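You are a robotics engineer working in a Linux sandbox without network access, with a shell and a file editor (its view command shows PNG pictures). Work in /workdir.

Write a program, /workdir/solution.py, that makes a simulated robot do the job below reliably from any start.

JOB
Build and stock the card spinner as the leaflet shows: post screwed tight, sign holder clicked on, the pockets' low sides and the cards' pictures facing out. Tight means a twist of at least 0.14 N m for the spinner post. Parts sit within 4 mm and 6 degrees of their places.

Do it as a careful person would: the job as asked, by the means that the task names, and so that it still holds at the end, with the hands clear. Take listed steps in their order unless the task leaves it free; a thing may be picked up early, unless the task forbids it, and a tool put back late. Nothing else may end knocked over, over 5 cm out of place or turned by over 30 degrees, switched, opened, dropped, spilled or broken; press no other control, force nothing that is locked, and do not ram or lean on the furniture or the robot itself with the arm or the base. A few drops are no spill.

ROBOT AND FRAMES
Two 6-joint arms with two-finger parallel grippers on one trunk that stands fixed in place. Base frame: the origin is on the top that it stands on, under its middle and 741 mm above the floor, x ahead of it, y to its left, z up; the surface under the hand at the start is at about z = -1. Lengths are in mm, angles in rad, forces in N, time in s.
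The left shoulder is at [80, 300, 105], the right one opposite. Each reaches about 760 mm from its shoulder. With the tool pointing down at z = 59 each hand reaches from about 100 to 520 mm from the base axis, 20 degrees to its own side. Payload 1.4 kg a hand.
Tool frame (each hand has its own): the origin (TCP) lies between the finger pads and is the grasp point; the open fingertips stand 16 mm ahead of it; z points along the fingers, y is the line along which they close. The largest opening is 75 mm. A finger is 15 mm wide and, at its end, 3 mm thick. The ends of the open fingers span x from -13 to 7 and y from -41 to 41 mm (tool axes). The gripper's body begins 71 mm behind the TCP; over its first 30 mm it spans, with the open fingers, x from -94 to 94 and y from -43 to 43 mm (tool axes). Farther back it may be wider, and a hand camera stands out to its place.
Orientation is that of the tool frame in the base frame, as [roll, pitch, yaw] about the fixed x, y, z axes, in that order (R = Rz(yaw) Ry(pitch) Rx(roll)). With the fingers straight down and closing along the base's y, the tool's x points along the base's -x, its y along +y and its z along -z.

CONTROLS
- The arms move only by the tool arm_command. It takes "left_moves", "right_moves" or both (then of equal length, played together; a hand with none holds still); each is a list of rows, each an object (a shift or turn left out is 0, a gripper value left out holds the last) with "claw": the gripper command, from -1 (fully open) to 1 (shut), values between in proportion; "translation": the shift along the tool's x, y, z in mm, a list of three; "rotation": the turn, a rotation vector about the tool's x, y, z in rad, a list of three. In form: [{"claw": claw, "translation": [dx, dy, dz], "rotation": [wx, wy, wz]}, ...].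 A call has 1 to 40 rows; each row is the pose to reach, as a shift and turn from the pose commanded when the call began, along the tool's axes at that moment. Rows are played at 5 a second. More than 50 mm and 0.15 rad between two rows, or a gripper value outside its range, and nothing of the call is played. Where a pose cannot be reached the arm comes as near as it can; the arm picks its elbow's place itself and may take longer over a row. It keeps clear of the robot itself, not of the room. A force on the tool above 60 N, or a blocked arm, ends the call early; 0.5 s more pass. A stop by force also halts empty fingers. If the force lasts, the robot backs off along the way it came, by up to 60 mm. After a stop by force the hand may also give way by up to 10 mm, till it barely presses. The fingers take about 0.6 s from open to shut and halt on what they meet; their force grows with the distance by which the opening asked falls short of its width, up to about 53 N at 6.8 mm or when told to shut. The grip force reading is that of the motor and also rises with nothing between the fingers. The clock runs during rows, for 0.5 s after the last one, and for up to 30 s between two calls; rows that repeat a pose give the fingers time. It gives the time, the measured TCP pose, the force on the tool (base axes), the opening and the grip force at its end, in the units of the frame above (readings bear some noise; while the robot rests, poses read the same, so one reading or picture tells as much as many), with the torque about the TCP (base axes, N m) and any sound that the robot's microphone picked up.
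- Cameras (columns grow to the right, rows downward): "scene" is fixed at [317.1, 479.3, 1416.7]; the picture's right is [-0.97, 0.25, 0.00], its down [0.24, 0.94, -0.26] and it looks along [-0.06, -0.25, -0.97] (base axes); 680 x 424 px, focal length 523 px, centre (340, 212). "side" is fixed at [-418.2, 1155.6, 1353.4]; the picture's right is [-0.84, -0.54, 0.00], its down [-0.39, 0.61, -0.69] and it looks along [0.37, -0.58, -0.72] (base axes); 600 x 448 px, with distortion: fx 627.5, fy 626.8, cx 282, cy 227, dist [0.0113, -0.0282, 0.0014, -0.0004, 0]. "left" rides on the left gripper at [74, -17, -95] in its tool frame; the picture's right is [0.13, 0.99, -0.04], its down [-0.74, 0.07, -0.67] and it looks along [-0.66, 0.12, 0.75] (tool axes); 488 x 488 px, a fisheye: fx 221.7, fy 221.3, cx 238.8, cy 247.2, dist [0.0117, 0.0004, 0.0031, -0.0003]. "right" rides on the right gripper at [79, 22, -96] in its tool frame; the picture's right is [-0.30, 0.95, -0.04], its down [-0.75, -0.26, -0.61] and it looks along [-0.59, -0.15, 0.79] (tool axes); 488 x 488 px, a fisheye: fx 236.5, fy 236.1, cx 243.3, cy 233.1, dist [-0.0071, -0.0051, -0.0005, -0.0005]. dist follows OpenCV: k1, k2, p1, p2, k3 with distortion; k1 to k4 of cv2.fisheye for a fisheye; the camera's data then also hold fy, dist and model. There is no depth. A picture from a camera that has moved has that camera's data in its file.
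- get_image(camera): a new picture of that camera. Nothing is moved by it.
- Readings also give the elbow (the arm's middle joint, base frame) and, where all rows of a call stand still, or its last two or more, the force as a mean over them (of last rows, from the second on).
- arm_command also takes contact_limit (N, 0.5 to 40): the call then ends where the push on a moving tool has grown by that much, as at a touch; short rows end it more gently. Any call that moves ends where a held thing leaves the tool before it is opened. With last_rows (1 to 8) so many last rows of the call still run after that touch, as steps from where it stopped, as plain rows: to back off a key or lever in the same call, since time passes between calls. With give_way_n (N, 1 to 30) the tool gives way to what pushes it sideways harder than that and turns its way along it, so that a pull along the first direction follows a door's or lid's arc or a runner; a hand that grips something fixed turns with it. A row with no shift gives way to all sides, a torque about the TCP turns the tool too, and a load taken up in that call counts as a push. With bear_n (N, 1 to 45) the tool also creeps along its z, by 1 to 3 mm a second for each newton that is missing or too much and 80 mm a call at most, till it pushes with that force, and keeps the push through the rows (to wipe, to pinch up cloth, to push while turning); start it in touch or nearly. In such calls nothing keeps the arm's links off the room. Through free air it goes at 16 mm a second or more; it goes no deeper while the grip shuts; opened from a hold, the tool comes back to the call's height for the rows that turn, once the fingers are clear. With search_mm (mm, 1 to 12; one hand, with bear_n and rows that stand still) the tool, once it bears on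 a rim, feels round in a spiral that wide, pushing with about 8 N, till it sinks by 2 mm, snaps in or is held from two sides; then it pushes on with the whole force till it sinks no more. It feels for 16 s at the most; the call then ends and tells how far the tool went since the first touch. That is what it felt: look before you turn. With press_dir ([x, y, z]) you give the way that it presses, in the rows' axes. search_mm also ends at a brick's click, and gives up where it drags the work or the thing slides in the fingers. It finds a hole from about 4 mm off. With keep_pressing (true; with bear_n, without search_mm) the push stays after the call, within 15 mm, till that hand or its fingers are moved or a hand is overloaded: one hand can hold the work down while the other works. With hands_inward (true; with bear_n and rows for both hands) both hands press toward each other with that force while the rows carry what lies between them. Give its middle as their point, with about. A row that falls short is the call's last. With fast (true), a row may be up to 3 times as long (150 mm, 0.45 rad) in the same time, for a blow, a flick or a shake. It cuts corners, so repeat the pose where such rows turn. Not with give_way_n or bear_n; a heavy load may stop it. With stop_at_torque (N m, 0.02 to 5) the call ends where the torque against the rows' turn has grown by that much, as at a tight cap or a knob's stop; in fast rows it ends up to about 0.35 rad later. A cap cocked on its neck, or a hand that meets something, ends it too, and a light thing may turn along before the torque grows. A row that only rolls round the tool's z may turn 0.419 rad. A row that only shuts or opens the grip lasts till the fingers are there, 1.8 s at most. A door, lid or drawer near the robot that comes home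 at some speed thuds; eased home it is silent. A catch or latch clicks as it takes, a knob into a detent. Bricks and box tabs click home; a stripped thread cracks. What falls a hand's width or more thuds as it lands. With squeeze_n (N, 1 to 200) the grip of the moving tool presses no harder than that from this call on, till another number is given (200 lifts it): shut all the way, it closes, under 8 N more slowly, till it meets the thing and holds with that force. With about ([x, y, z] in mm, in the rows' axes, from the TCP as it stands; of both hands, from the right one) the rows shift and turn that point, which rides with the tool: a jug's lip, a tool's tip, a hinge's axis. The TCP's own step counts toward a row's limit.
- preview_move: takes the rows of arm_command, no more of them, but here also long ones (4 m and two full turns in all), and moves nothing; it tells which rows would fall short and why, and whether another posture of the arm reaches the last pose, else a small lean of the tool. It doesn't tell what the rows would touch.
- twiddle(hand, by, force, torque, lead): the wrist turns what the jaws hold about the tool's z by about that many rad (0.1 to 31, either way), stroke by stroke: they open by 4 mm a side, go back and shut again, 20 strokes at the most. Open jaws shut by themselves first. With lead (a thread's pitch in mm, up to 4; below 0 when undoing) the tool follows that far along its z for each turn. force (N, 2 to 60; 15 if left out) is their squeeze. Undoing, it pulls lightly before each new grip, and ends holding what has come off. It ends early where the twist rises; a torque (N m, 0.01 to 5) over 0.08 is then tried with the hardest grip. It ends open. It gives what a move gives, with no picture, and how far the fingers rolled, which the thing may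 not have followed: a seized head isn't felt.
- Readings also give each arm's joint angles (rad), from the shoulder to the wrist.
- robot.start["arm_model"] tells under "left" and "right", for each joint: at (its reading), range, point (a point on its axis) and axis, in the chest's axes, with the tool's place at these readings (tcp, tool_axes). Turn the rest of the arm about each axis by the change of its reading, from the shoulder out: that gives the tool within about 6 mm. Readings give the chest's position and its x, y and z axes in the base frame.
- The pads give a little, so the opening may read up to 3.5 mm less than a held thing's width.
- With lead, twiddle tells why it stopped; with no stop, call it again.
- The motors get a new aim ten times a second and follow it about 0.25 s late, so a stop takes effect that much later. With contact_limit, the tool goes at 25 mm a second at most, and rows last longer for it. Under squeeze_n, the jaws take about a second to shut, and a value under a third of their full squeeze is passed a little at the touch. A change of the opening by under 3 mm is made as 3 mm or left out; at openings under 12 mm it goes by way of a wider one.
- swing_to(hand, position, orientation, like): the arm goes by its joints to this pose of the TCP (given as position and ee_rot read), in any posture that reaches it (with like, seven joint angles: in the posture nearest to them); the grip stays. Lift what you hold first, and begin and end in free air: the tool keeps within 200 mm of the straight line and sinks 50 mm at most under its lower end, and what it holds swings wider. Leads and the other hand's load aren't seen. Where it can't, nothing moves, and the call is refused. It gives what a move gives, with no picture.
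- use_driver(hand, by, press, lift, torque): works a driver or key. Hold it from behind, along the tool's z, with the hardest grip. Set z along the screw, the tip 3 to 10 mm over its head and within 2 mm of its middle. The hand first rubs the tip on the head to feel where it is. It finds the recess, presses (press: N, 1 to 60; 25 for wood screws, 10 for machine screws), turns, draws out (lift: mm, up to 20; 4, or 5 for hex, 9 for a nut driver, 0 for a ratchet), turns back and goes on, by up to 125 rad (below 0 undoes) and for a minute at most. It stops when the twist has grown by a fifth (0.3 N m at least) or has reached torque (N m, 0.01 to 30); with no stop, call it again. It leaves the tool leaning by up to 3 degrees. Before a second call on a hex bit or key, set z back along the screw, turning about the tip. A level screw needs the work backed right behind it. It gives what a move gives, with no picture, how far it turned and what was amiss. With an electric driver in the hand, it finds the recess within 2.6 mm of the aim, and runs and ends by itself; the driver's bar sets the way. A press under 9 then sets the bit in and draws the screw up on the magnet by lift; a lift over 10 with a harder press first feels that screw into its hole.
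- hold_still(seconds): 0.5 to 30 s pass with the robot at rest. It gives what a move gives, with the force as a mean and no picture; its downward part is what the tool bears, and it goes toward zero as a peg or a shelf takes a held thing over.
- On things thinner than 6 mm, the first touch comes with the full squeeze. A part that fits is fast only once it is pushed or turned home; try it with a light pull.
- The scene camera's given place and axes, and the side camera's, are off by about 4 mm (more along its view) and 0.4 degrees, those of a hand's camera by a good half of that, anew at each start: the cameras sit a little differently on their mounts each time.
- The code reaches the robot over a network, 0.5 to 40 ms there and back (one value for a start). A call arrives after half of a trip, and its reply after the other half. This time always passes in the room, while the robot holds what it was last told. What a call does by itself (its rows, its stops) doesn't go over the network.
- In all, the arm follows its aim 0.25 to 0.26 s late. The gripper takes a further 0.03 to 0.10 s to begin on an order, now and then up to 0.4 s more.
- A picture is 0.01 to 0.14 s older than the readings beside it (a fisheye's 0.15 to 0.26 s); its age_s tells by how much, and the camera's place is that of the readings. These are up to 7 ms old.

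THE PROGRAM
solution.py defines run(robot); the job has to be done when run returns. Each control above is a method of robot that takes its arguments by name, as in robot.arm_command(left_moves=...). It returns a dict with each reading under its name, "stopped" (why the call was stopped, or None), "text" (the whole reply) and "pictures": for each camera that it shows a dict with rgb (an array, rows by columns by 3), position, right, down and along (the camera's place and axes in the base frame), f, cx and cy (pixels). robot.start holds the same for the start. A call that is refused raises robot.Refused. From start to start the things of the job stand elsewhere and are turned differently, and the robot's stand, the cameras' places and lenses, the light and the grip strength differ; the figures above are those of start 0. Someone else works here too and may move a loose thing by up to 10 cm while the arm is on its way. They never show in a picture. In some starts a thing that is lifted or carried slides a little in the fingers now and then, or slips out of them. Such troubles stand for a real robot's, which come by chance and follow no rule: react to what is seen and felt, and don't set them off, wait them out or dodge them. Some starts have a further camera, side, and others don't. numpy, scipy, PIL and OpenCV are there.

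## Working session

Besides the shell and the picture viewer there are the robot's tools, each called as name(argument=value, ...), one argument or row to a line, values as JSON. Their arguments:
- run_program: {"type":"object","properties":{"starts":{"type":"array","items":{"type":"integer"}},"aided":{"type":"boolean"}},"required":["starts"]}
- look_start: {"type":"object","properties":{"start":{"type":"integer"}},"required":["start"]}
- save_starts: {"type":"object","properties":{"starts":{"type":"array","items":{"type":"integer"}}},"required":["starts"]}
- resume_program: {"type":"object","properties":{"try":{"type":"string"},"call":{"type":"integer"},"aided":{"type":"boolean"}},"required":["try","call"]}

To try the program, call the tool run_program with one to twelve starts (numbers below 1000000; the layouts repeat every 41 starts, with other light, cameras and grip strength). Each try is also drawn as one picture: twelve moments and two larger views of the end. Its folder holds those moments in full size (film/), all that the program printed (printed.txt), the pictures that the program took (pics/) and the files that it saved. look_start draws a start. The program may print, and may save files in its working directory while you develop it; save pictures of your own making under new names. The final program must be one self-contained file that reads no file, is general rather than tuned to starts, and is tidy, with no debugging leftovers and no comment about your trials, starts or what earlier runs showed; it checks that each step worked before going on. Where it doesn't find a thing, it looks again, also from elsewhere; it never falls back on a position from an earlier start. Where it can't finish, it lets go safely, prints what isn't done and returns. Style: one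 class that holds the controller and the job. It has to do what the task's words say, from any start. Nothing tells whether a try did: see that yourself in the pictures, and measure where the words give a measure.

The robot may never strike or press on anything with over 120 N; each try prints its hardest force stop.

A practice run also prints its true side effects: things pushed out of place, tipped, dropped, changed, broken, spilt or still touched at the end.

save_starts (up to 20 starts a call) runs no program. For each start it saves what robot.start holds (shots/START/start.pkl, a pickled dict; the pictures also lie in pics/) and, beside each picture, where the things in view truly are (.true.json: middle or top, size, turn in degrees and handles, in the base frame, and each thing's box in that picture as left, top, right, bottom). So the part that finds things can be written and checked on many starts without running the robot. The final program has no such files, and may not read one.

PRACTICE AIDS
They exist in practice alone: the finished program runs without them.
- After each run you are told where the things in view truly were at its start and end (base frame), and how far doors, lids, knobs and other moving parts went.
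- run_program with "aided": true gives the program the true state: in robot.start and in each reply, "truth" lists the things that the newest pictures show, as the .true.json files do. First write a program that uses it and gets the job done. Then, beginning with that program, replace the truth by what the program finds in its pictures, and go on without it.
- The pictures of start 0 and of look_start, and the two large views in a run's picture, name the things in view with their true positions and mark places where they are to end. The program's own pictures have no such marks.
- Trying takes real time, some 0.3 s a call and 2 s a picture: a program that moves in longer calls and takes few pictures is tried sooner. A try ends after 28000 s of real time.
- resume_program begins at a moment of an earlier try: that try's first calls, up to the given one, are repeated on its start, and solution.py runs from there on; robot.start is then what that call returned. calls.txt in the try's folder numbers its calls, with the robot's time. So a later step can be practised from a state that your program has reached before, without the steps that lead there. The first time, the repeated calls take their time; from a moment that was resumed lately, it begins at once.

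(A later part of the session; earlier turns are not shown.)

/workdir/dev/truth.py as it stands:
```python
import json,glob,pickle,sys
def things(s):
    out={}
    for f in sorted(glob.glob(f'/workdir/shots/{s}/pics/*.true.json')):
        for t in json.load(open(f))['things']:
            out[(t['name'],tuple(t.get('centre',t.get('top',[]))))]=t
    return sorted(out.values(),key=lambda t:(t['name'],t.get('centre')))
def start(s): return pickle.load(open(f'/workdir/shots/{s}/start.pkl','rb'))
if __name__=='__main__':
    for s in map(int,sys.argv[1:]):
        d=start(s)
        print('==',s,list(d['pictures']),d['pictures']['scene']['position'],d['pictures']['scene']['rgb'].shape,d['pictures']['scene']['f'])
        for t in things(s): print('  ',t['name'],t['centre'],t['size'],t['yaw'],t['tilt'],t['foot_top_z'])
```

View /workdir/dev/m0.png

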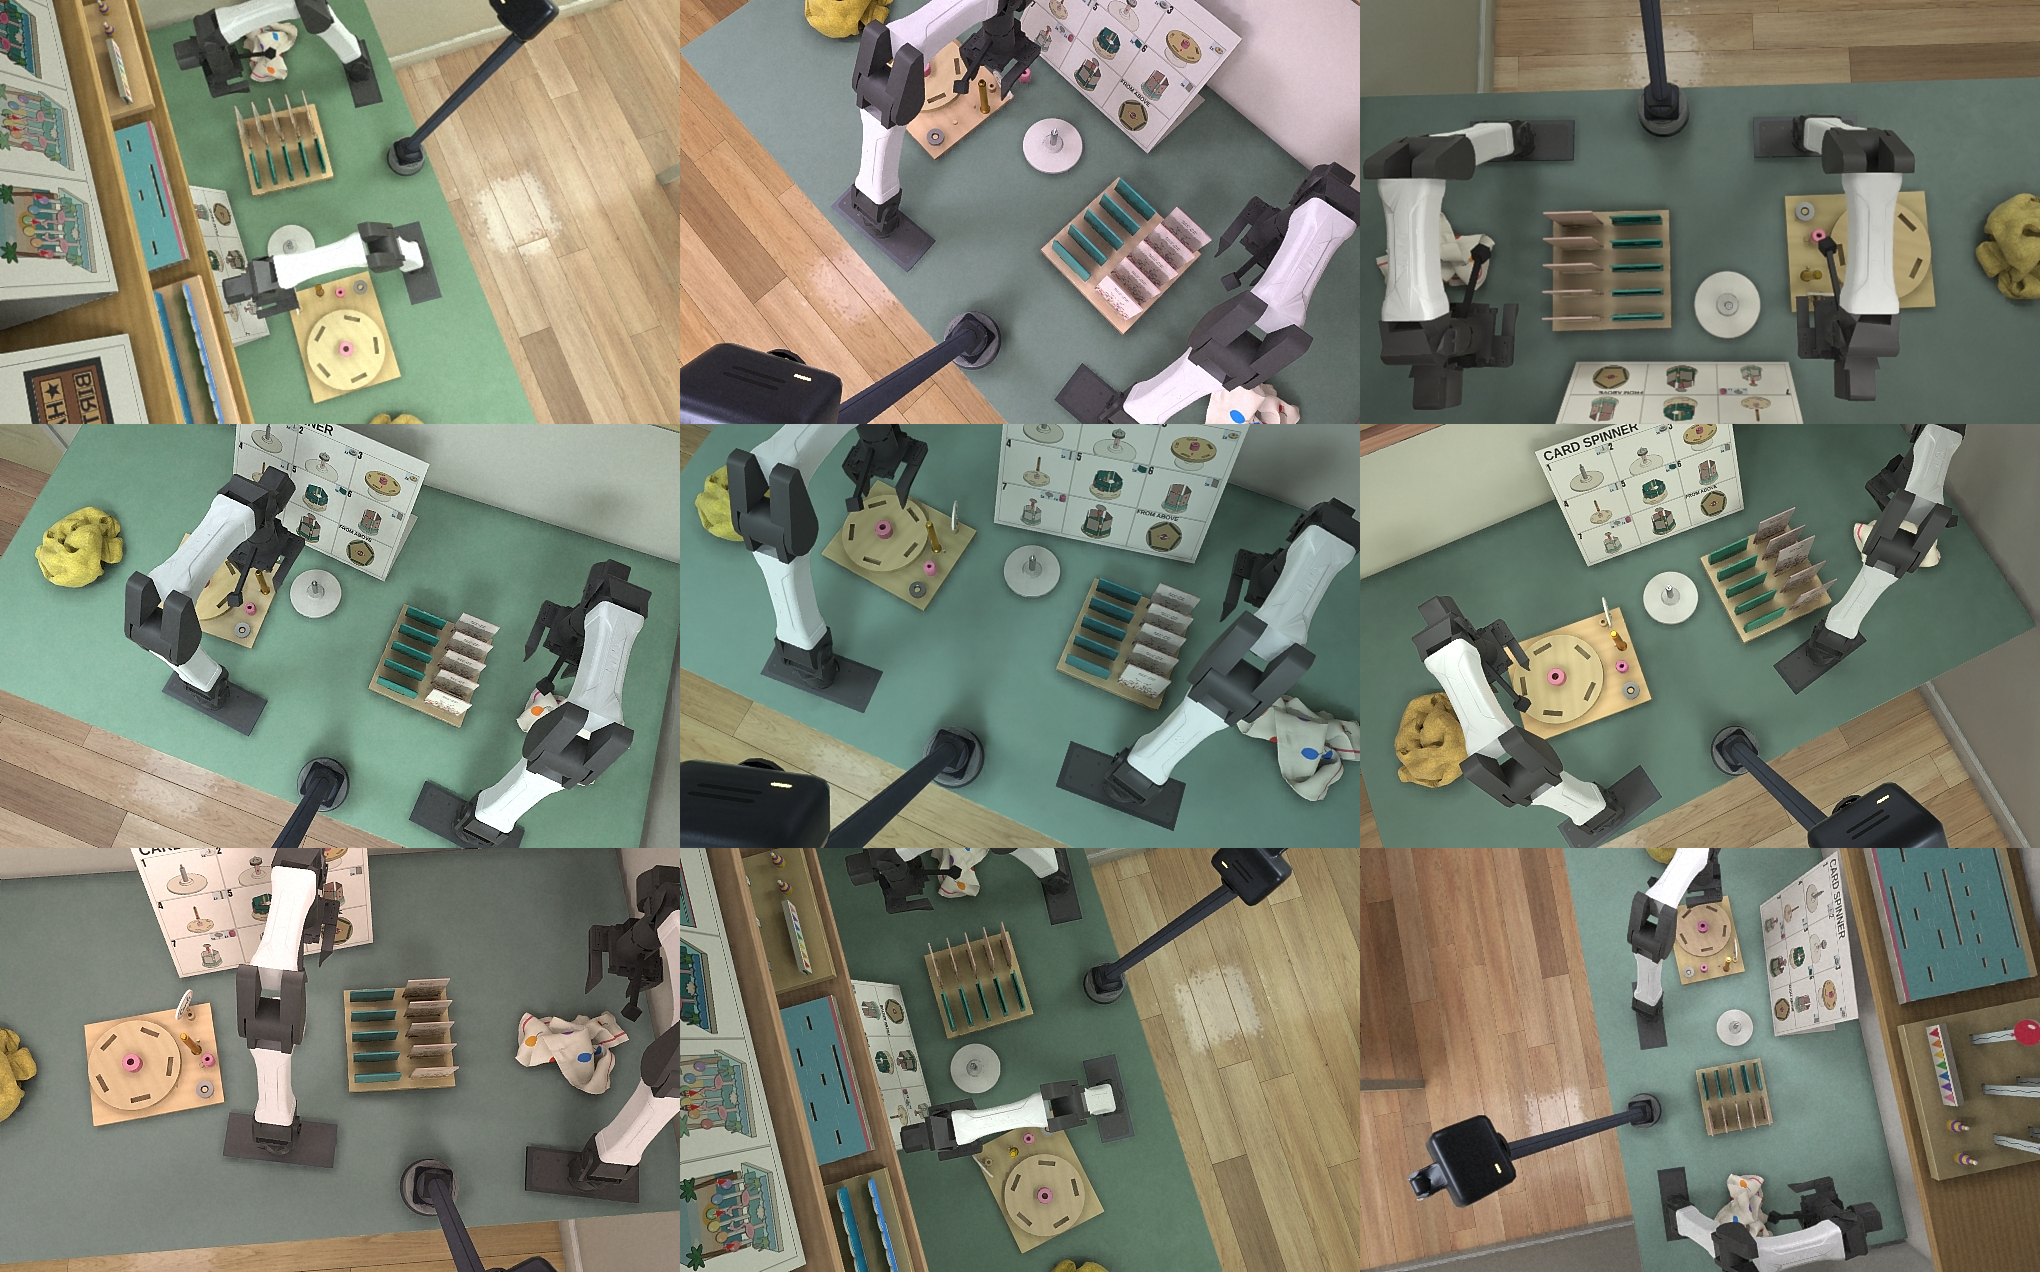

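```bash
cd /workdir && cat > dev/tab.py <<'E'
from truth import *
import numpy as np
for s in range(0,41):
    T=things(s)+ (things(s+41) if s+41<60 else []); d=start(s)
    g=lambda n:[t for t in T if t['name']==n]
    def f(n,k=0):
        x=g(n)
        if not x: return '-'
        t=x[k]; return '%d,%d'%tuple(t['centre'][:2])
    P=g('card pocket');C=g('sleeved greeting')
    pc=np.mean([t['centre'] for t in P],0)
    print(s,'S' if 'side' in d['pictures'] else ' ','foot',f('spinner foot'),'tt',f('spinner turntable'),'brg',f('thrust bearing'),'post',f('spinner post'),'hold',f('sign holder'),[t['foot_top_z'][0] for t in g('sign holder')][:1],'sign',f('oval sign'),[int(t['yaw']) for t in g('oval sign')][:1],'pk %d,%d'%tuple(pc[:2]),int(P[0]['size'][0]),int(P[0]['foot_top_z'][0]),sorted(set(int(t['yaw']) for t in P)),sorted(set(int(t['yaw']) for t in C)),'L',np.round(d['left_position']).astype(int),'R',np.round(d['right_position']).astype(int))
E
cd dev; python3 tab.py; python3 -c "
from truth import *
print(set(t['name'] for s in range(60) for t in things(s)))
print(set(k for s in range(60) for t in things(s) for k in t))
"
```

```text
0 S foot 379,178 tt 300,475 brg 223,329 post 331,315 hold 279,331 [8.0] sign 396,327 [86] pk 333,-55 97 5 [89, 90] [-90] L [395 297 120] R [ 396 -296  123]
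1 S foot - tt 371,469 brg 271,341 post 392,304 hold 511,289 [-4.0] sign 445,297 [-109] pk 328,-64 96 2 [83] [-97] L [398 296 110] R [ 399 -296  116]
2 S foot - tt 300,433 brg 219,287 post 350,285 hold 271,309 [2.0] sign 385,313 [88] pk 330,-50 98 -1 [91] [-89] L [394 296 121] R [ 397 -296  126]
3 S foot 372,209 tt 276,454 brg 216,315 post 325,316 hold 267,321 [1.0] sign 385,343 [114] pk 333,-48 89 -2 [93] [-87] L [306 297 131] R [ 399 -297  119]
4 S foot - tt 367,303 brg 276,191 post 375,193 hold 324,183 [8.0] sign 440,176 [16] pk 318,-178 85 5 [87, 88] [-93] L [397 296 112] R [ 380 -406  119]
5 S foot - tt 368,229 brg 248,112 post 347,69 hold 303,96 [10.0] sign 422,53 [160] pk 289,-249 99 6 [79] [-101] L [397 296 122] R [ 188 -630  122]
6 S foot - tt 175,611 brg 141,463 post 221,495 hold 200,464 [0.0] sign 303,526 [-15] pk 286,136 90 -3 [99] [-81] L [399 296 112] R [ 398 -296  118]
7 S foot 381,148 tt 275,500 brg 230,341 post 327,380 hold 284,355 [5.0] sign 410,396 [121] pk 323,-12 98 2 [94] [-86] L [398 296 112] R [ 399 -296  118]
8 S foot - tt 264,540 brg 200,410 post 320,405 hold 249,413 [7.0] sign 352,454 [87] pk 282,52 86 5 [-89, -87, 93] [-87] L [230 613 110] R [ 398 -296  117]
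9 S foot - tt 372,431 brg 276,298 post 376,268 hold 332,293 [4.0] sign 430,285 [108] pk 311,-63 97 1 [-102, -101, 78, 80] [-100] L [397 296 115] R [ 308 -296  122]
10 S foot - tt 262,226 brg 208,77 post 314,96 hold 275,71 [9.0] sign 382,106 [-75] pk 374,-280 93 6 [-82, -81, 98] [-82] L [399 296 114] R [ 188 -622  118]
11 S foot 387,182 tt 293,479 brg 195,355 post 317,346 hold 248,347 [8.0] sign 360,339 [82] pk 341,-36 93 5 [-83, -82, 97] [-83] L [398 296 112] R [ 398 -296  118]
12 S foot - tt 204,590 brg 156,454 post 247,483 hold 204,463 [1.0] sign 311,467 [-25] pk 294,95 85 -2 [97] [-83] L [398 296 112] R [ 398 -297  118]
13 S foot - tt 336,425 brg 250,302 post 365,293 hold 317,295 [7.0] sign 413,308 [93] pk 300,-68 89 4 [-96, 85] [-95] L [393 297 113] R [ 398 -297  119]
14 S foot - tt 307,456 brg 224,325 post 319,337 hold 277,322 [8.0] sign 394,337 [95] pk 300,-59 92 5 [79] [-101] L [397 296 112] R [ 398 -297  119]
15 S foot - tt 234,-23 brg 179,-160 post 278,-146 hold 245,-158 [-1.0] sign 344,-132 [91] pk 164,-528 87 -4 [-102, 77] [-103] L [393 296 115] R [ 397 -296  120]
16 S foot - tt 417,569 brg 300,458 post 418,437 hold 352,443 [7.0] sign 465,403 [-80] pk 353,81 95 4 [-107, 73] [-107] L [226 612 108] R [ 399 -297  126]
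17 S foot - tt 301,-19 brg 183,-129 post 301,-166 hold 235,-145 [1.0] sign 349,-192 [-70] pk 186,-500 95 -2 [71] [-109] L [398 296 112] R [ 389 -220  119]
18 S foot - tt 383,425 brg 287,310 post 389,272 hold 338,278 [4.0] sign 454,265 [101] pk 306,-60 88 1 [-97, 82] [-98] L [399 296 117] R [ 396 -297  122]
19 S foot - tt 375,171 brg 292,53 post 403,22 hold 341,48 [3.0] sign 448,57 [-13] pk 303,-302 85 0 [-101, -100, 79] [-101] L [397 296 105] R [ 188 -628  112]
20 S foot - tt 401,390 brg 296,277 post 396,268 hold 347,265 [8.0] sign 455,249 [77] pk 309,-67 91 5 [-102, 79] [-101] L [394 296 139] R [ 398 -296  119]
21 S foot 389,184 tt 360,513 brg 265,389 post 359,391 hold 317,382 [7.0] sign 399,373 [-82] pk 298,9 92 4 [86, 87] [-93] L [398 296 112] R [ 398 -296  118]
22 S foot - tt 353,261 brg 255,143 post 342,114 hold 306,134 [8.0] sign 411,136 [85] pk 295,-249 91 5 [-101, 78] [-102] L [397 296 113] R [ 398 -297  119]
23 S foot - tt 383,439 brg 286,309 post 409,291 hold 361,301 [4.0] sign 441,301 [-70] pk 325,-52 96 1 [84, 85] [-95] L [398 296 112] R [ 399 -296  117]
24 S foot - tt 282,377 brg 207,249 post 312,264 hold 257,249 [4.0] sign 341,262 [67] pk 251,-115 87 1 [-88, 94] [-86] L [398 296 114] R [ 398 -296  120]
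25 S foot - tt 352,226 brg 268,94 post 358,73 hold 321,92 [5.0] sign 437,72 [39] pk 316,-294 92 2 [84] [-96] L [398 296 112] R [ 189 -626  118]
26 S foot - tt 286,261 brg 214,153 post 313,113 hold 265,127 [4.0] sign 374,119 [56] pk 319,-234 91 1 [92] [-88] L [399 296 111] R [ 386 -221  119]
27 S foot - tt 253,356 brg 213,217 post 328,233 hold 274,218 [3.0] sign 362,247 [-55] pk 342,-157 85 1 [103] [-77] L [397 296 116] R [ 385 -221  123]
28 S foot - tt 265,249 brg 201,104 post 317,97 hold 267,96 [2.0] sign 370,114 [41] pk 379,-252 94 -1 [-77, 102, 103] [-78] L [398 296 110] R [ 189 -626  117]
29 S foot - tt 272,207 brg 230,64 post 349,86 hold 279,76 [0.0] sign 392,101 [101] pk 393,-271 88 -3 [-76, 103, 104] [-77] L [398 297 112] R [ 188 -623  117]
30 S foot 353,177 tt 416,474 brg 234,338 post 348,342 hold 289,319 [1.0] sign 376,329 [-114] pk 306,-43 90 -2 [87] [-93] L [398 296 112] R [ 398 -296  118]
31 S foot - tt 225,561 brg 146,414 post 269,407 hold 202,415 [7.0] sign 332,436 [-88] pk 282,66 99 4 [95] [-85] L [220 618 111] R [ 398 -296  118]
32 S foot - tt 237,580 brg 178,424 post 292,423 hold 234,433 [7.0] sign 362,465 [168] pk 297,81 98 3 [93] [-87] L [203 625 110] R [ 398 -296  118]
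33 S foot 355,232 tt 228,518 brg 185,365 post 270,395 hold 379,386 [-5.0] sign 333,415 [101] pk 295,29 86 0 [101] [-79] L [397 296 112] R [ 398 -298  118]
34 S foot - tt 377,390 brg 440,268 post 370,176 hold 334,230 [3.0] sign 401,176 [97] pk 309,-186 89 0 [87, 89] [-91] L [399 297 124] R [ 398 -296  126]
35 S foot - tt 299,249 brg 219,41 post 319,76 hold 269,58 [7.0] sign 370,102 [-70] pk 394,-277 92 4 [103] [-77] L [398 296 112] R [ 187 -623  122]
36 S foot - tt 104,634 brg 78,480 post 175,534 hold 128,499 [1.0] sign 225,562 [101] pk 247,170 92 -2 [103] [-77] L [398 296 125] R [ 399 -296  119]
37 S foot - tt 279,183 brg 238,42 post 347,48 hold 287,54 [3.0] sign 399,72 [68] pk 353,-300 87 0 [94] [-86] L [398 296 112] R [ 187 -628  122]
38 S foot - tt 240,464 brg 200,342 post 297,343 hold 248,312 [1.0] sign 339,372 [94] pk 308,-26 89 -2 [94, 95] [-86] L [398 296 116] R [ 395 -296  122]
39 S foot - tt 283,368 brg 182,237 post 313,218 hold 244,204 [5.0] sign 374,212 [-132] pk 254,-120 98 1 [91] [-89] L [396 296 115] R [ 398 -297  120]
40 S foot - tt 70,656 brg 49,505 post 123,553 hold 97,524 [4.0] sign 194,572 [-59] pk 229,170 90 1 [-73, 106] [-74] L [306 296 127] R [ 400 -296  120]
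{'sign holder', 'spinner post', 'pocket rack', 'spinner foot', 'oval sign', 'turntable board', 'yellow t-shirt', 'card pocket', 'spinner turntable', 'thrust bearing', 'sleeved greeting', 'card spinner leaflet', 'tea towel'}
{'top_z', 'lies_open', 'tilt', 'name', 'own_corners', 'size', 'box', 'neck', 'foot_top_z', 'corners', 'yaw', 'centre'}
```

View /workdir/runs/002_start1/pics/000_scene.png

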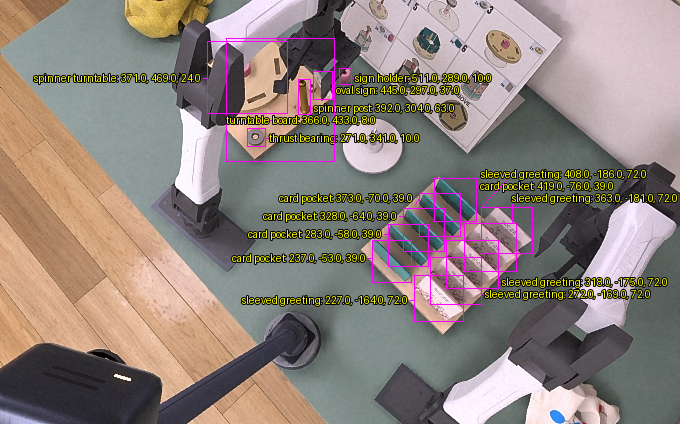

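```bash
cd /workdir/dev && cat > cam.py <<'E'
import numpy as np, cv2
def project(c,P):
    P=np.asarray(P,float); d=P-np.asarray(c['position'])
    x=d@np.asarray(c['right']);y=d@np.asarray(c['down']);z=d@np.asarray(c['along'])
    fx=c['f'];fy=c.get('fy',fx); m=c.get('model')
    if m=='fisheye':
        r=np.hypot(x,y)+1e-12; th=np.arctan2(r,z);k=c['dist'];t2=th*th
        td=th*(1+t2*(k[0]+t2*(k[1]+t2*(k[2]+t2*k[3]))))
        u=x/r*td;v=y/r*td
    else:
        u=x/z;v=y/z
        if m=='radial':
            k=c['dist'];r2=u*u+v*v;g=1+r2*(k[0]+r2*(k[1]+r2*k[4]))
            u,v=u*g+2*k[2]*u*v+k[3]*(r2+2*u*u),v*g+k[2]*(r2+2*v*v)+2*k[3]*u*v
    return np.stack([u*fx+c['cx'],v*fy+c['cy']],-1)
def top(c,z=0,xr=(-100,750),yr=(-850,850),res=2):
    xs=np.arange(xr[1],xr[0],-res);ys=np.arange(yr[1],yr[0],-res)
    Y,X=np.meshgrid(ys,xs); uv=project(c,np.stack([X,Y,np.full(X.shape,z)],-1)).astype(np.float32)
    return cv2.remap(c['rgb'],uv[...,0],uv[...,1],cv2.INTER_CUBIC)
E
python3 -c "
from cam import *;from truth import *
for k in range(2):
    ims=[]
    for s in range(k*21,k*21+21):
        d=start(s);im=top(d['pictures']['scene'],res=2.8).copy();cv2.putText(im,str(s),(5,25),0,1,(255,255,0),2);ims.append(im)
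    cv2.imwrite(f'top{k}.png',np.vstack([np.hstack(ims[i:i+3]) for i in range(0,21,3)])[...,::-1])
for s in range(60):
    for t in things(s):
        if t['name'] in ('card spinner leaflet','pocket rack'): print(s,t)
" | head -20
```

```text
26 {'name': 'pocket rack', 'centre': [322.0, -286.0, 8.0], 'size': [217.0, 217.0, 28.0], 'yaw': -88.0, 'tilt': 0, 'foot_top_z': [-5.0, 22.0], 'box': [341, 271, 529, 449]}
27 {'name': 'pocket rack', 'centre': [353.0, -204.0, 8.0], 'size': [204.0, 204.0, 26.0], 'yaw': -77.0, 'tilt': 0, 'foot_top_z': [-5.0, 21.0], 'box': [184, 138, 282, 202]}
36 {'name': 'card spinner leaflet', 'centre': [492.0, 322.0, 124.0], 'size': [420.0, 193.0, 265.0], 'yaw': -80.0, 'tilt': 0, 'foot_top_z': [-8.0, 257.0], 'box': [349, 50, 566, 307]}
38 {'name': 'card spinner leaflet', 'centre': [502.0, 318.0, 125.0], 'size': [420.0, 193.0, 265.0], 'yaw': -82.0, 'tilt': 0, 'foot_top_z': [-7.0, 258.0], 'box': [25, 92, 252, 329]}
40 {'name': 'card spinner leaflet', 'centre': [446.0, 366.0, 128.0], 'size': [420.0, 193.0, 265.0], 'yaw': -82.0, 'tilt': 0, 'foot_top_z': [-5.0, 260.0], 'box': [315, 49, 518, 274]}
```

View /workdir/dev/top0.png

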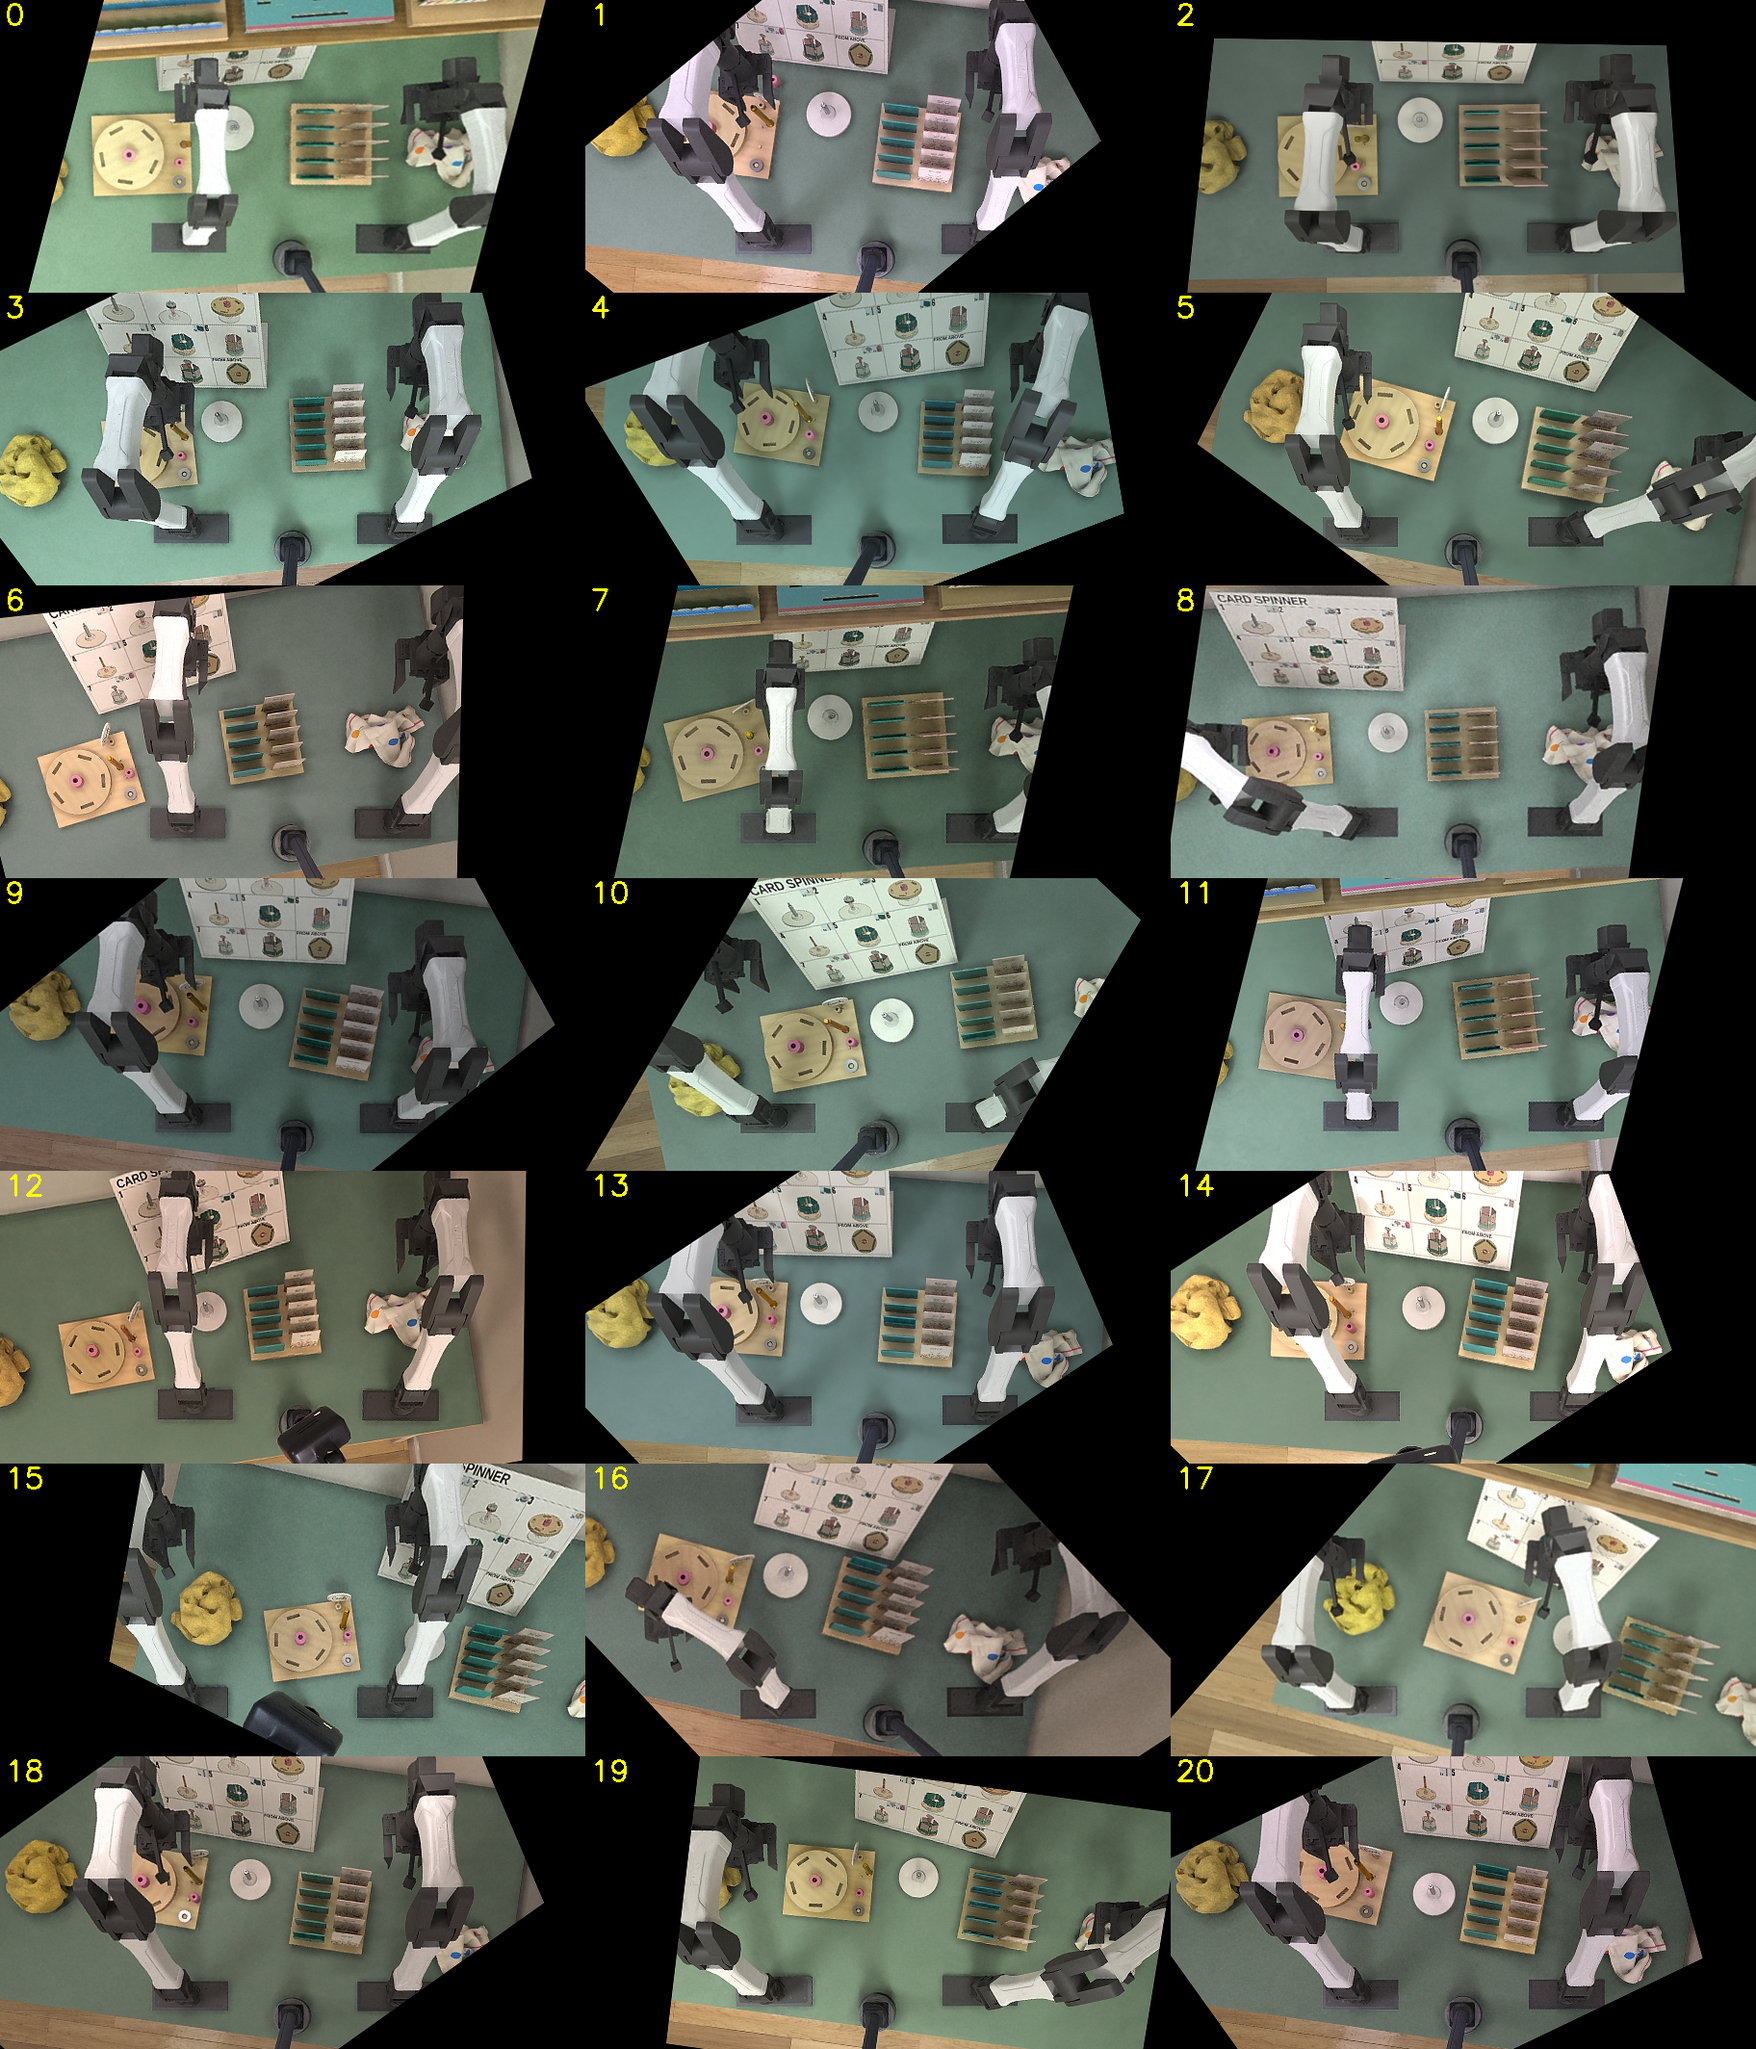

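View /workdir/dev/top1.png

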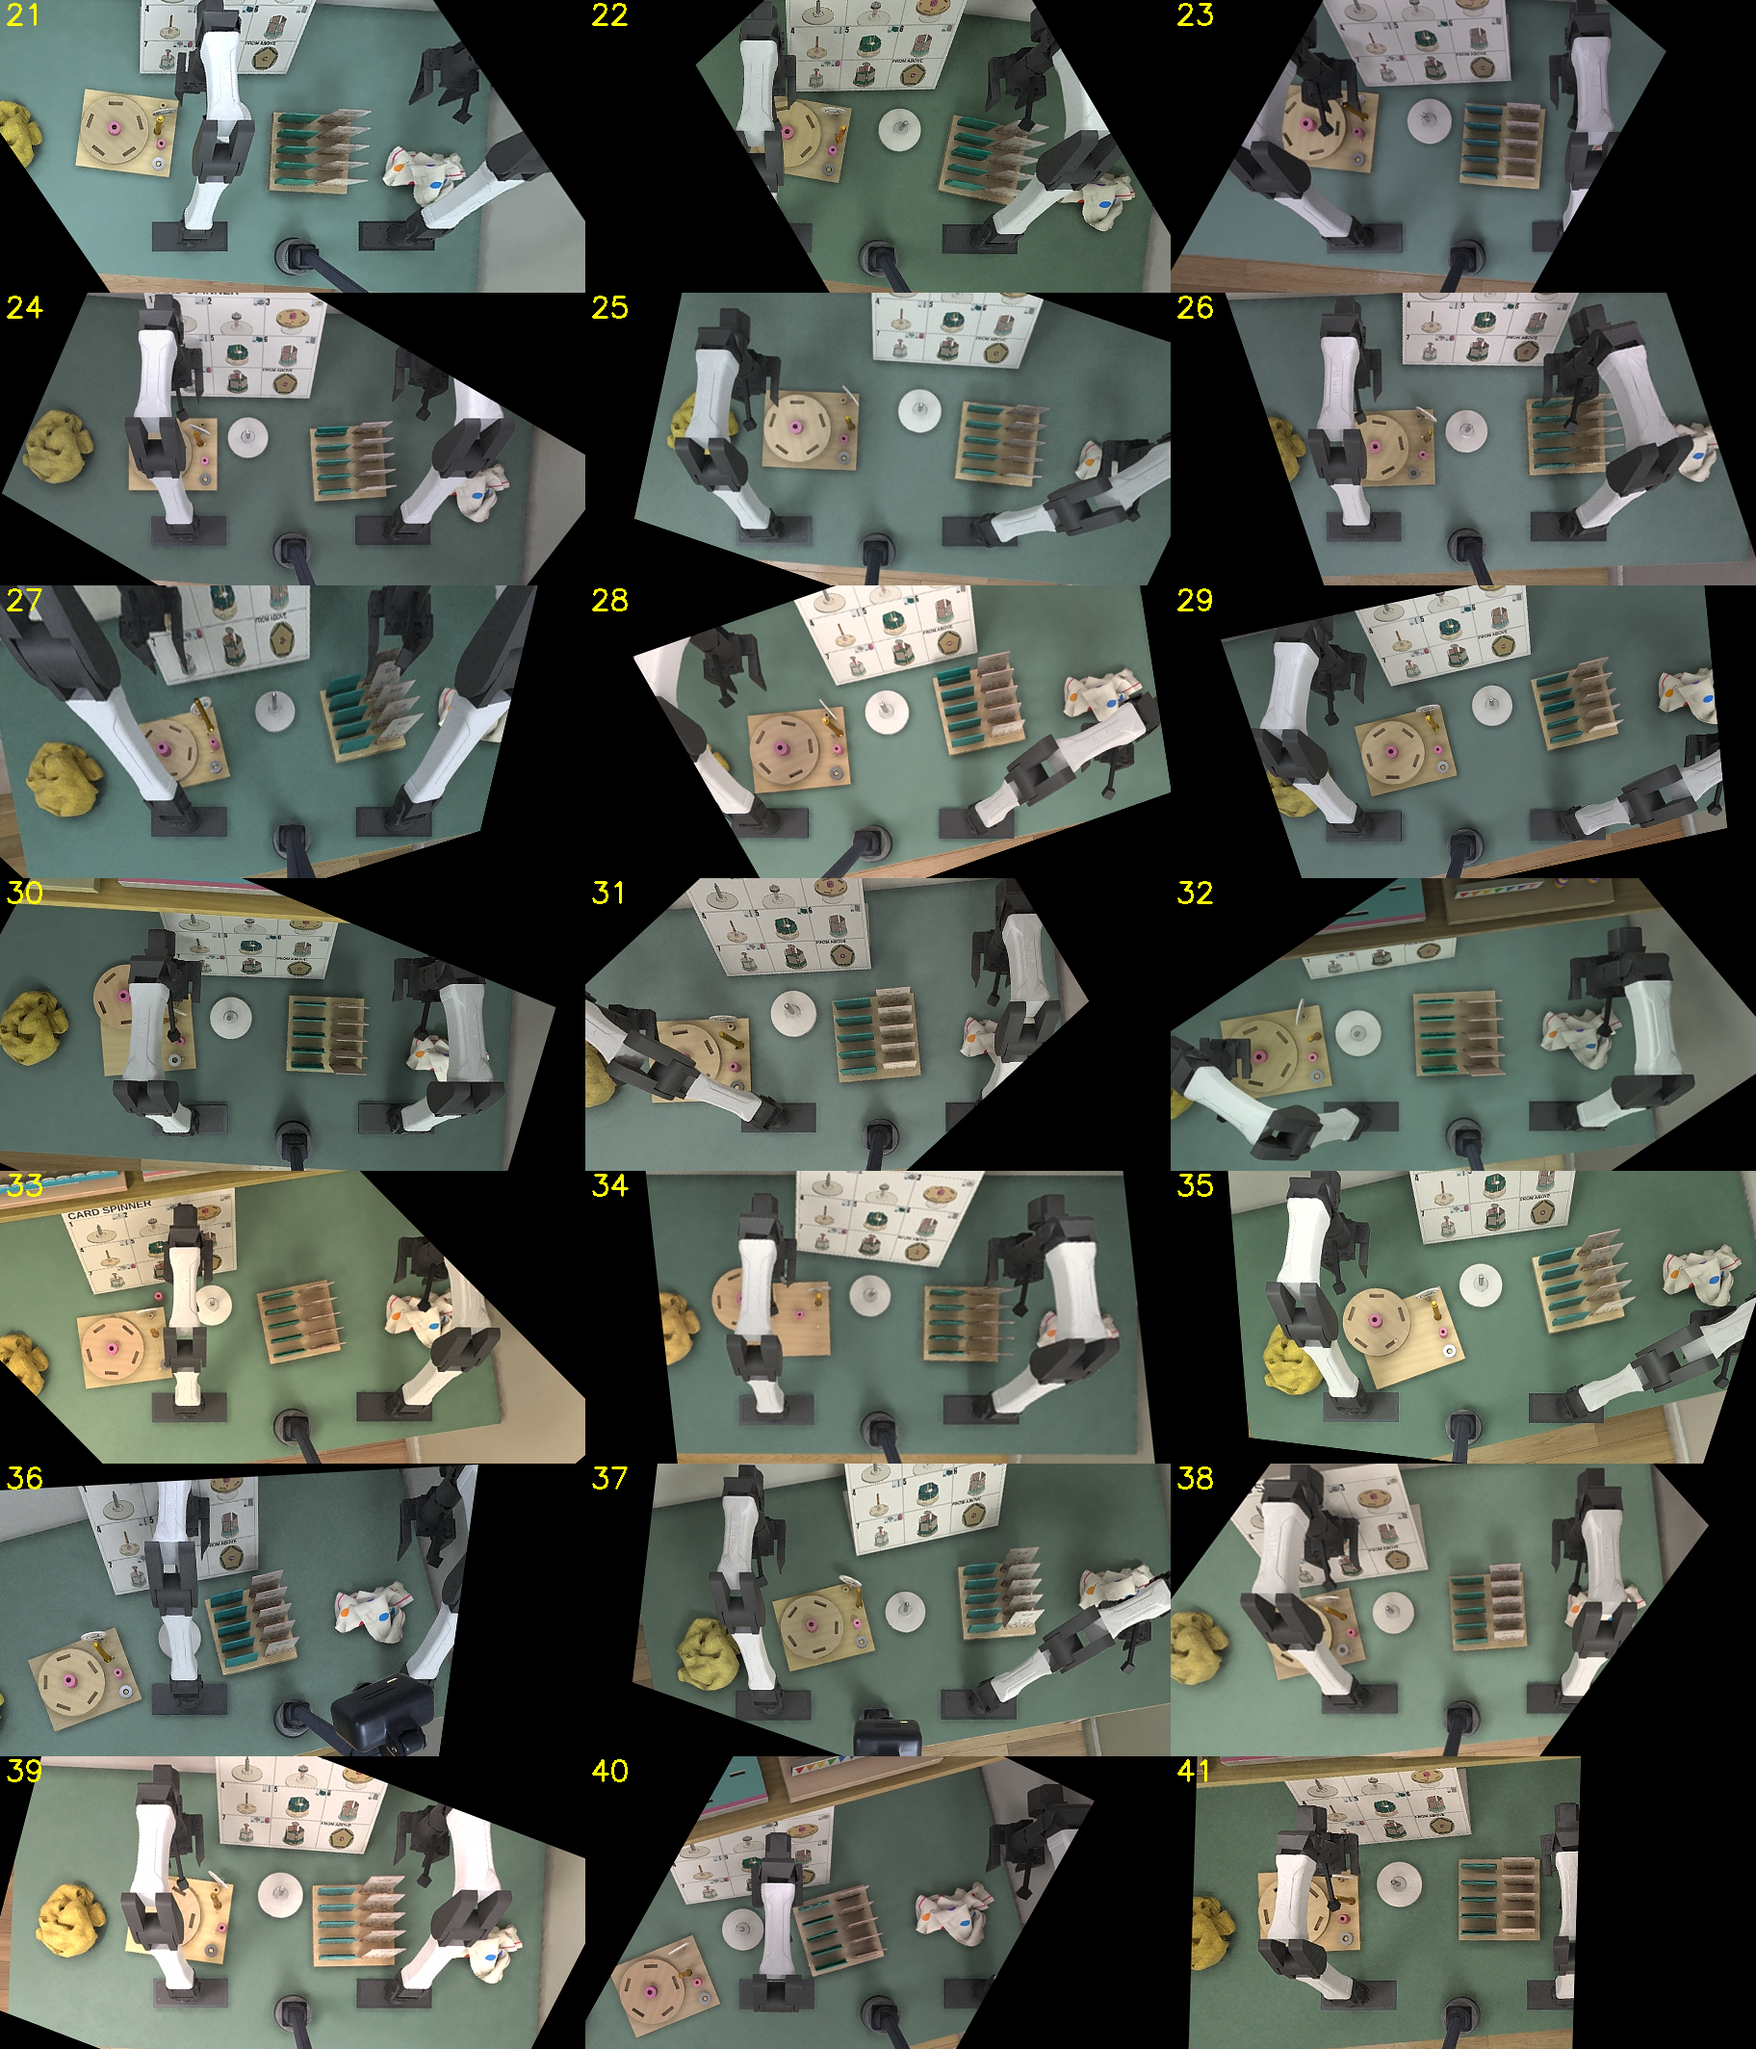

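```bash
cd /workdir && cat > dev/base0.py <<'E'
import numpy as np, cv2, time, pickle
from scipy.spatial.transform import Rotation as Rot
def rv(v): return Rot.from_rotvec(v).as_matrix()
def down(yaw=0,pitch=0):
    return rv([0,0,yaw])@rv([0,-pitch,0])@np.diag([-1.,1,-1])
class B:
    def __init__(s,robot):
        s.r=robot; s.last=robot.start; s.log=[]
        s.cmd={h:s.pose(h) for h in('left','right')}
        s.keep('start',robot.start)
    def keep(s,tag,d):
        s.log.append((tag,{k:(v if k!='pictures' else {c:dict(p) for c,p in v.items()}) for k,v in d.items()}))
    def save(s): pickle.dump(s.log,open('log.pkl','wb'))
    def pose(s,h):
        return np.array(s.last[h+'_position'],float),Rot.from_euler('xyz',s.last[h+'_ee_rot']).as_matrix()
    def go(s,h,p=None,R=None,claw=None,step=30,hold=0,**kw):
        p0,R0=s.cmd[h]; p=p0 if p is None else np.array(p,float); R=R0 if R is None else R
        d=R0.T@(p-p0); w=Rot.from_matrix(R0.T@R).as_rotvec()
        n=int(max(1,np.ceil(np.linalg.norm(d)/step),np.ceil(np.linalg.norm(w)/0.13)))
        rows=[dict(translation=(d*min(i,n)/n).tolist(),rotation=(w*min(i,n)/n).tolist()) for i in range(1,n+1+hold)]
        if claw is not None:
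            for r in rows: r['claw']=claw
        t=time.time()
        s.last=s.r.arm_command(**{h+'_moves':rows},**kw); s.cmd[h]=(p,R)
        q,Q=s.pose(h)
        print(h,'go',np.round(p,1),'err',np.round(q-p,1),np.round(np.degrees(Rot.from_matrix(Q@R.T).as_rotvec()),1),'F',s.last[h+'_force'],'T',s.last[h+'_torque'],'gap',s.last[h+'_finger_gap'],s.last[h+'_grip_force'],s.last['stopped'],'t',s.last['time_s'],round(time.time()-t,2))
        s.keep('go',s.last)
        return s.last
    def pic(s,c,tag=''):
        t=time.time(); d=s.r.get_image(camera=c); s.keep('pic '+tag,d); print('pic',c,tag,round(time.time()-t,2)); return d
E
cat dev/base0.py > solution.py; cat >> solution.py <<'E'
def run(robot):
    b=B(robot)
    print([m for m in dir(robot) if not m.startswith('_')])
    for t in robot.start['truth']: print(t)
    d=b.go('left',[380,296,220],down())
    print(d['text'],d.keys(),list(d['pictures']))
    b.go('left',[340,330,260],down(0,1.0))
    d=b.pic('left');print(d['text'],d.keys(),list(d['pictures']))
    for t in d['truth']: print(t)
    for z,x in((300,440),(230,400),(180,370)):
        for y in (440,330,220):
            b.go('left',[x+(330-y)*0.14,y,z],down(0.14,0.35))
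            b.pic('left')
    b.save()
E
```

```text
(no output)
```

run_program(
  starts=[38],
  aided=true,
)

```text
start 38: the program ran to its end; ended at 18 s after 21 calls; force stops 0; side effects: none; picture: runs/005_start38/film.png
truly, at the start (base frame, mm): thrust bearing middle [200.0, 342.0, 6.0], turned 86.0 degrees; spinner turntable middle [240.0, 464.0, 19.0], turned 97.0 degrees; oval sign middle [339.0, 372.0, 30.0], turned 94.0 degrees; card pocket middle [223.0, -32.0, 32.0], turned 94.0 degrees; sleeved greeting middle [233.0, -135.0, 63.0], turned -86.0 degrees; card pocket middle [266.0, -29.0, 32.0], turned 94.0 degrees; sleeved greeting middle [276.0, -132.0, 63.0], turned -86.0 degrees; card pocket middle [309.0, -26.0, 32.0], turned 95.0 degrees; sleeved greeting middle [319.0, -130.0, 63.0], turned -86.0 degrees; card pocket middle [351.0, -23.0, 32.0], turned 94.0 degrees; sleeved greeting middle [361.0, -127.0, 63.0], turned -86.0 degrees; card pocket middle [394.0, -21.0, 32.0], turned 94.0 degrees; sleeved greeting middle [404.0, -124.0, 63.0], turned -86.0 degrees; spinner post middle [297.0, 343.0, 55.0], turned -2.0 degrees; sign holder middle [248.0, 312.0, 14.0], turned -4.0 degrees; card spinner leaflet middle [502.0, 318.0, 125.0], turned -82.0 degrees
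truly, at the end (base frame, mm): thrust bearing middle [200.0, 342.0, 6.0], turned 86.0 degrees; spinner turntable middle [240.0, 464.0, 19.0], turned 97.0 degrees; oval sign middle [339.0, 372.0, 30.0], turned 94.0 degrees; card pocket middle [223.0, -32.0, 32.0], turned 94.0 degrees; sleeved greeting middle [233.0, -135.0, 63.0], turned -86.0 degrees; card pocket middle [266.0, -29.0, 32.0], turned 94.0 degrees; sleeved greeting middle [276.0, -132.0, 63.0], turned -86.0 degrees; card pocket middle [309.0, -26.0, 32.0], turned 95.0 degrees; sleeved greeting middle [319.0, -130.0, 63.0], turned -86.0 degrees; card pocket middle [351.0, -23.0, 32.0], turned 94.0 degrees; sleeved greeting middle [361.0, -127.0, 63.0], turned -86.0 degrees; card pocket middle [394.0, -21.0, 32.0], turned 94.0 degrees; sleeved greeting middle [404.0, -124.0, 63.0], turned -86.0 degrees; spinner post middle [297.0, 343.0, 55.0], turned -2.0 degrees; sign holder middle [248.0, 312.0, 14.0], turned -4.0 degrees; card spinner leaflet middle [502.0, 318.0, 125.0], turned -82.0 degrees
ocket', 'centre': [351.0, -23.0, 32.0], 'size': [89.0, 12.0, 68.0], 'yaw': 94.0, 'tilt': 0, 'foot_top_z': [-2.0, 67.0]}
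{'name': 'sleeved greeting', 'centre': [361.0, -127.0, 63.0], 'size': [80.0, 3.0, 110.0], 'yaw': -86.0, 'tilt': 3, 'foot_top_z': [8.0, 118.0]}
{'name': 'card pocket', 'centre': [394.0, -21.0, 32.0], 'size': [89.0, 12.0, 68.0], 'yaw': 94.0, 'tilt': 0, 'foot_top_z': [-2.0, 67.0]}
{'name': 'sleeved greeting', 'centre': [404.0, -124.0, 63.0], 'size': [80.0, 3.0, 110.0], 'yaw': -86.0, 'tilt': 4, 'foot_top_z': [8.0, 118.0]}
{'name': 'spinner post', 'centre': [297.0, 343.0, 55.0], 'size': [21.0, 21.0, 107.0], 'yaw': -2.0, 'tilt': 0, 'foot_top_z': [1.0, 108.0]}
{'name': 'sign holder', 'centre': [248.0, 312.0, 14.0], 'size': [25.0, 25.0, 26.0], 'yaw': -4.0, 'tilt': 0, 'foot_top_z': [1.0, 27.0]}
{'name': 'tea towel', 'centre': [315.0, -410.0, 14.0], 'corners': [[218.0, -465.0, 1.0], [331.0, -537.0, -7.0], [376.0, -320.0, 11.0], [283.0, -298.0, 5.0]], 'top_z': 64.0, 'own_corners': [[331.0, -537.0, -7.0], [367.0, -394.0, -5.0], [279.0, -322.0, -7.0], [228.0, -489.0, -7.0]], 'lies_open': 0.22}
left go [424.6 440.  300. ] err [ 15.1  -2.4 -67.7] [ 0.4 -2.3 -0.4] F [-4.2, -1.7, -4.9] T [-0.01, -0.15, 0.0] gap 74.9 0.0 None t 4.9 1.11
pic left  0.63
left go [440. 330. 300.] err [  8.1  -2.5 -69.1] [-0.2 -0.6 -0.6] F [1.9, 0.6, 1.3] T [0.01, 0.03, -0.06] gap 74.9 0.0 None t 6.3 0.93
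pic left  0.69
left go [455.4 220.  300. ] err [ 13.4  22.8 -67.9] [-0.6 -3.4 -0.3] F [2.4, -1.3, 2.1] T [-0.03, -0.1, 0.0] gap 74.9 0.1 None t 7.6 0.95
pic left  0.65
left go [384.6 440.  230. ] err [  4.9  25.9 -68.1] [ 0.2 -1.1  0.2] F [-0.2, 1.0, 1.0] T [-0.01, 0.01, 0.03] gap 74.9 0.1 None t 10.0 1.53
pic left  0.6
left go [400. 330. 230.] err [  5.9  24.7 -71.4] [-0.4 -0.8 -0.1] F [3.7, 1.1, 1.6] T [-0.05, 0.04, -0.06] gap 74.9 0.0 None t 11.4 0.94
pic left  0.64
left go [415.4 220.  230. ] err [  5.7  25.6 -70.3] [-0.4 -1.4 -0.1] F [-2.2, 0.4, -0.9] T [-0.04, -0.02, -0.03] gap 74.9 0.1 None t 12.8 0.93
pic left  0.62
left go [354.6 440.  180. ] err [  6.   25.9 -69.6] [ 0.2 -1.1  0.2] F [0.0, -0.1, 0.1] T [0.05, 0.03, 0.06] gap 74.9 0.0 None t 14.9 1.42
pic left  0.6
left go [370. 330. 180.] err [  7.9  24.8 -70.4] [-0.3 -1.  -0.2] F [1.9, 1.1, 0.6] T [-0.02, 0.03, -0.05] gap 74.9 0.1 None t 16.3 0.88
pic left  0.66
left go [385.4 220.  180. ] err [  6.4  24.7 -69.7] [-0.4 -1.4 -0.1] F [-1.6, 0.7, -0.8] T [-0.05, -0.01, 0.0] gap 74.9 0.0 None t 17.7 0.86
pic left  0.64
```

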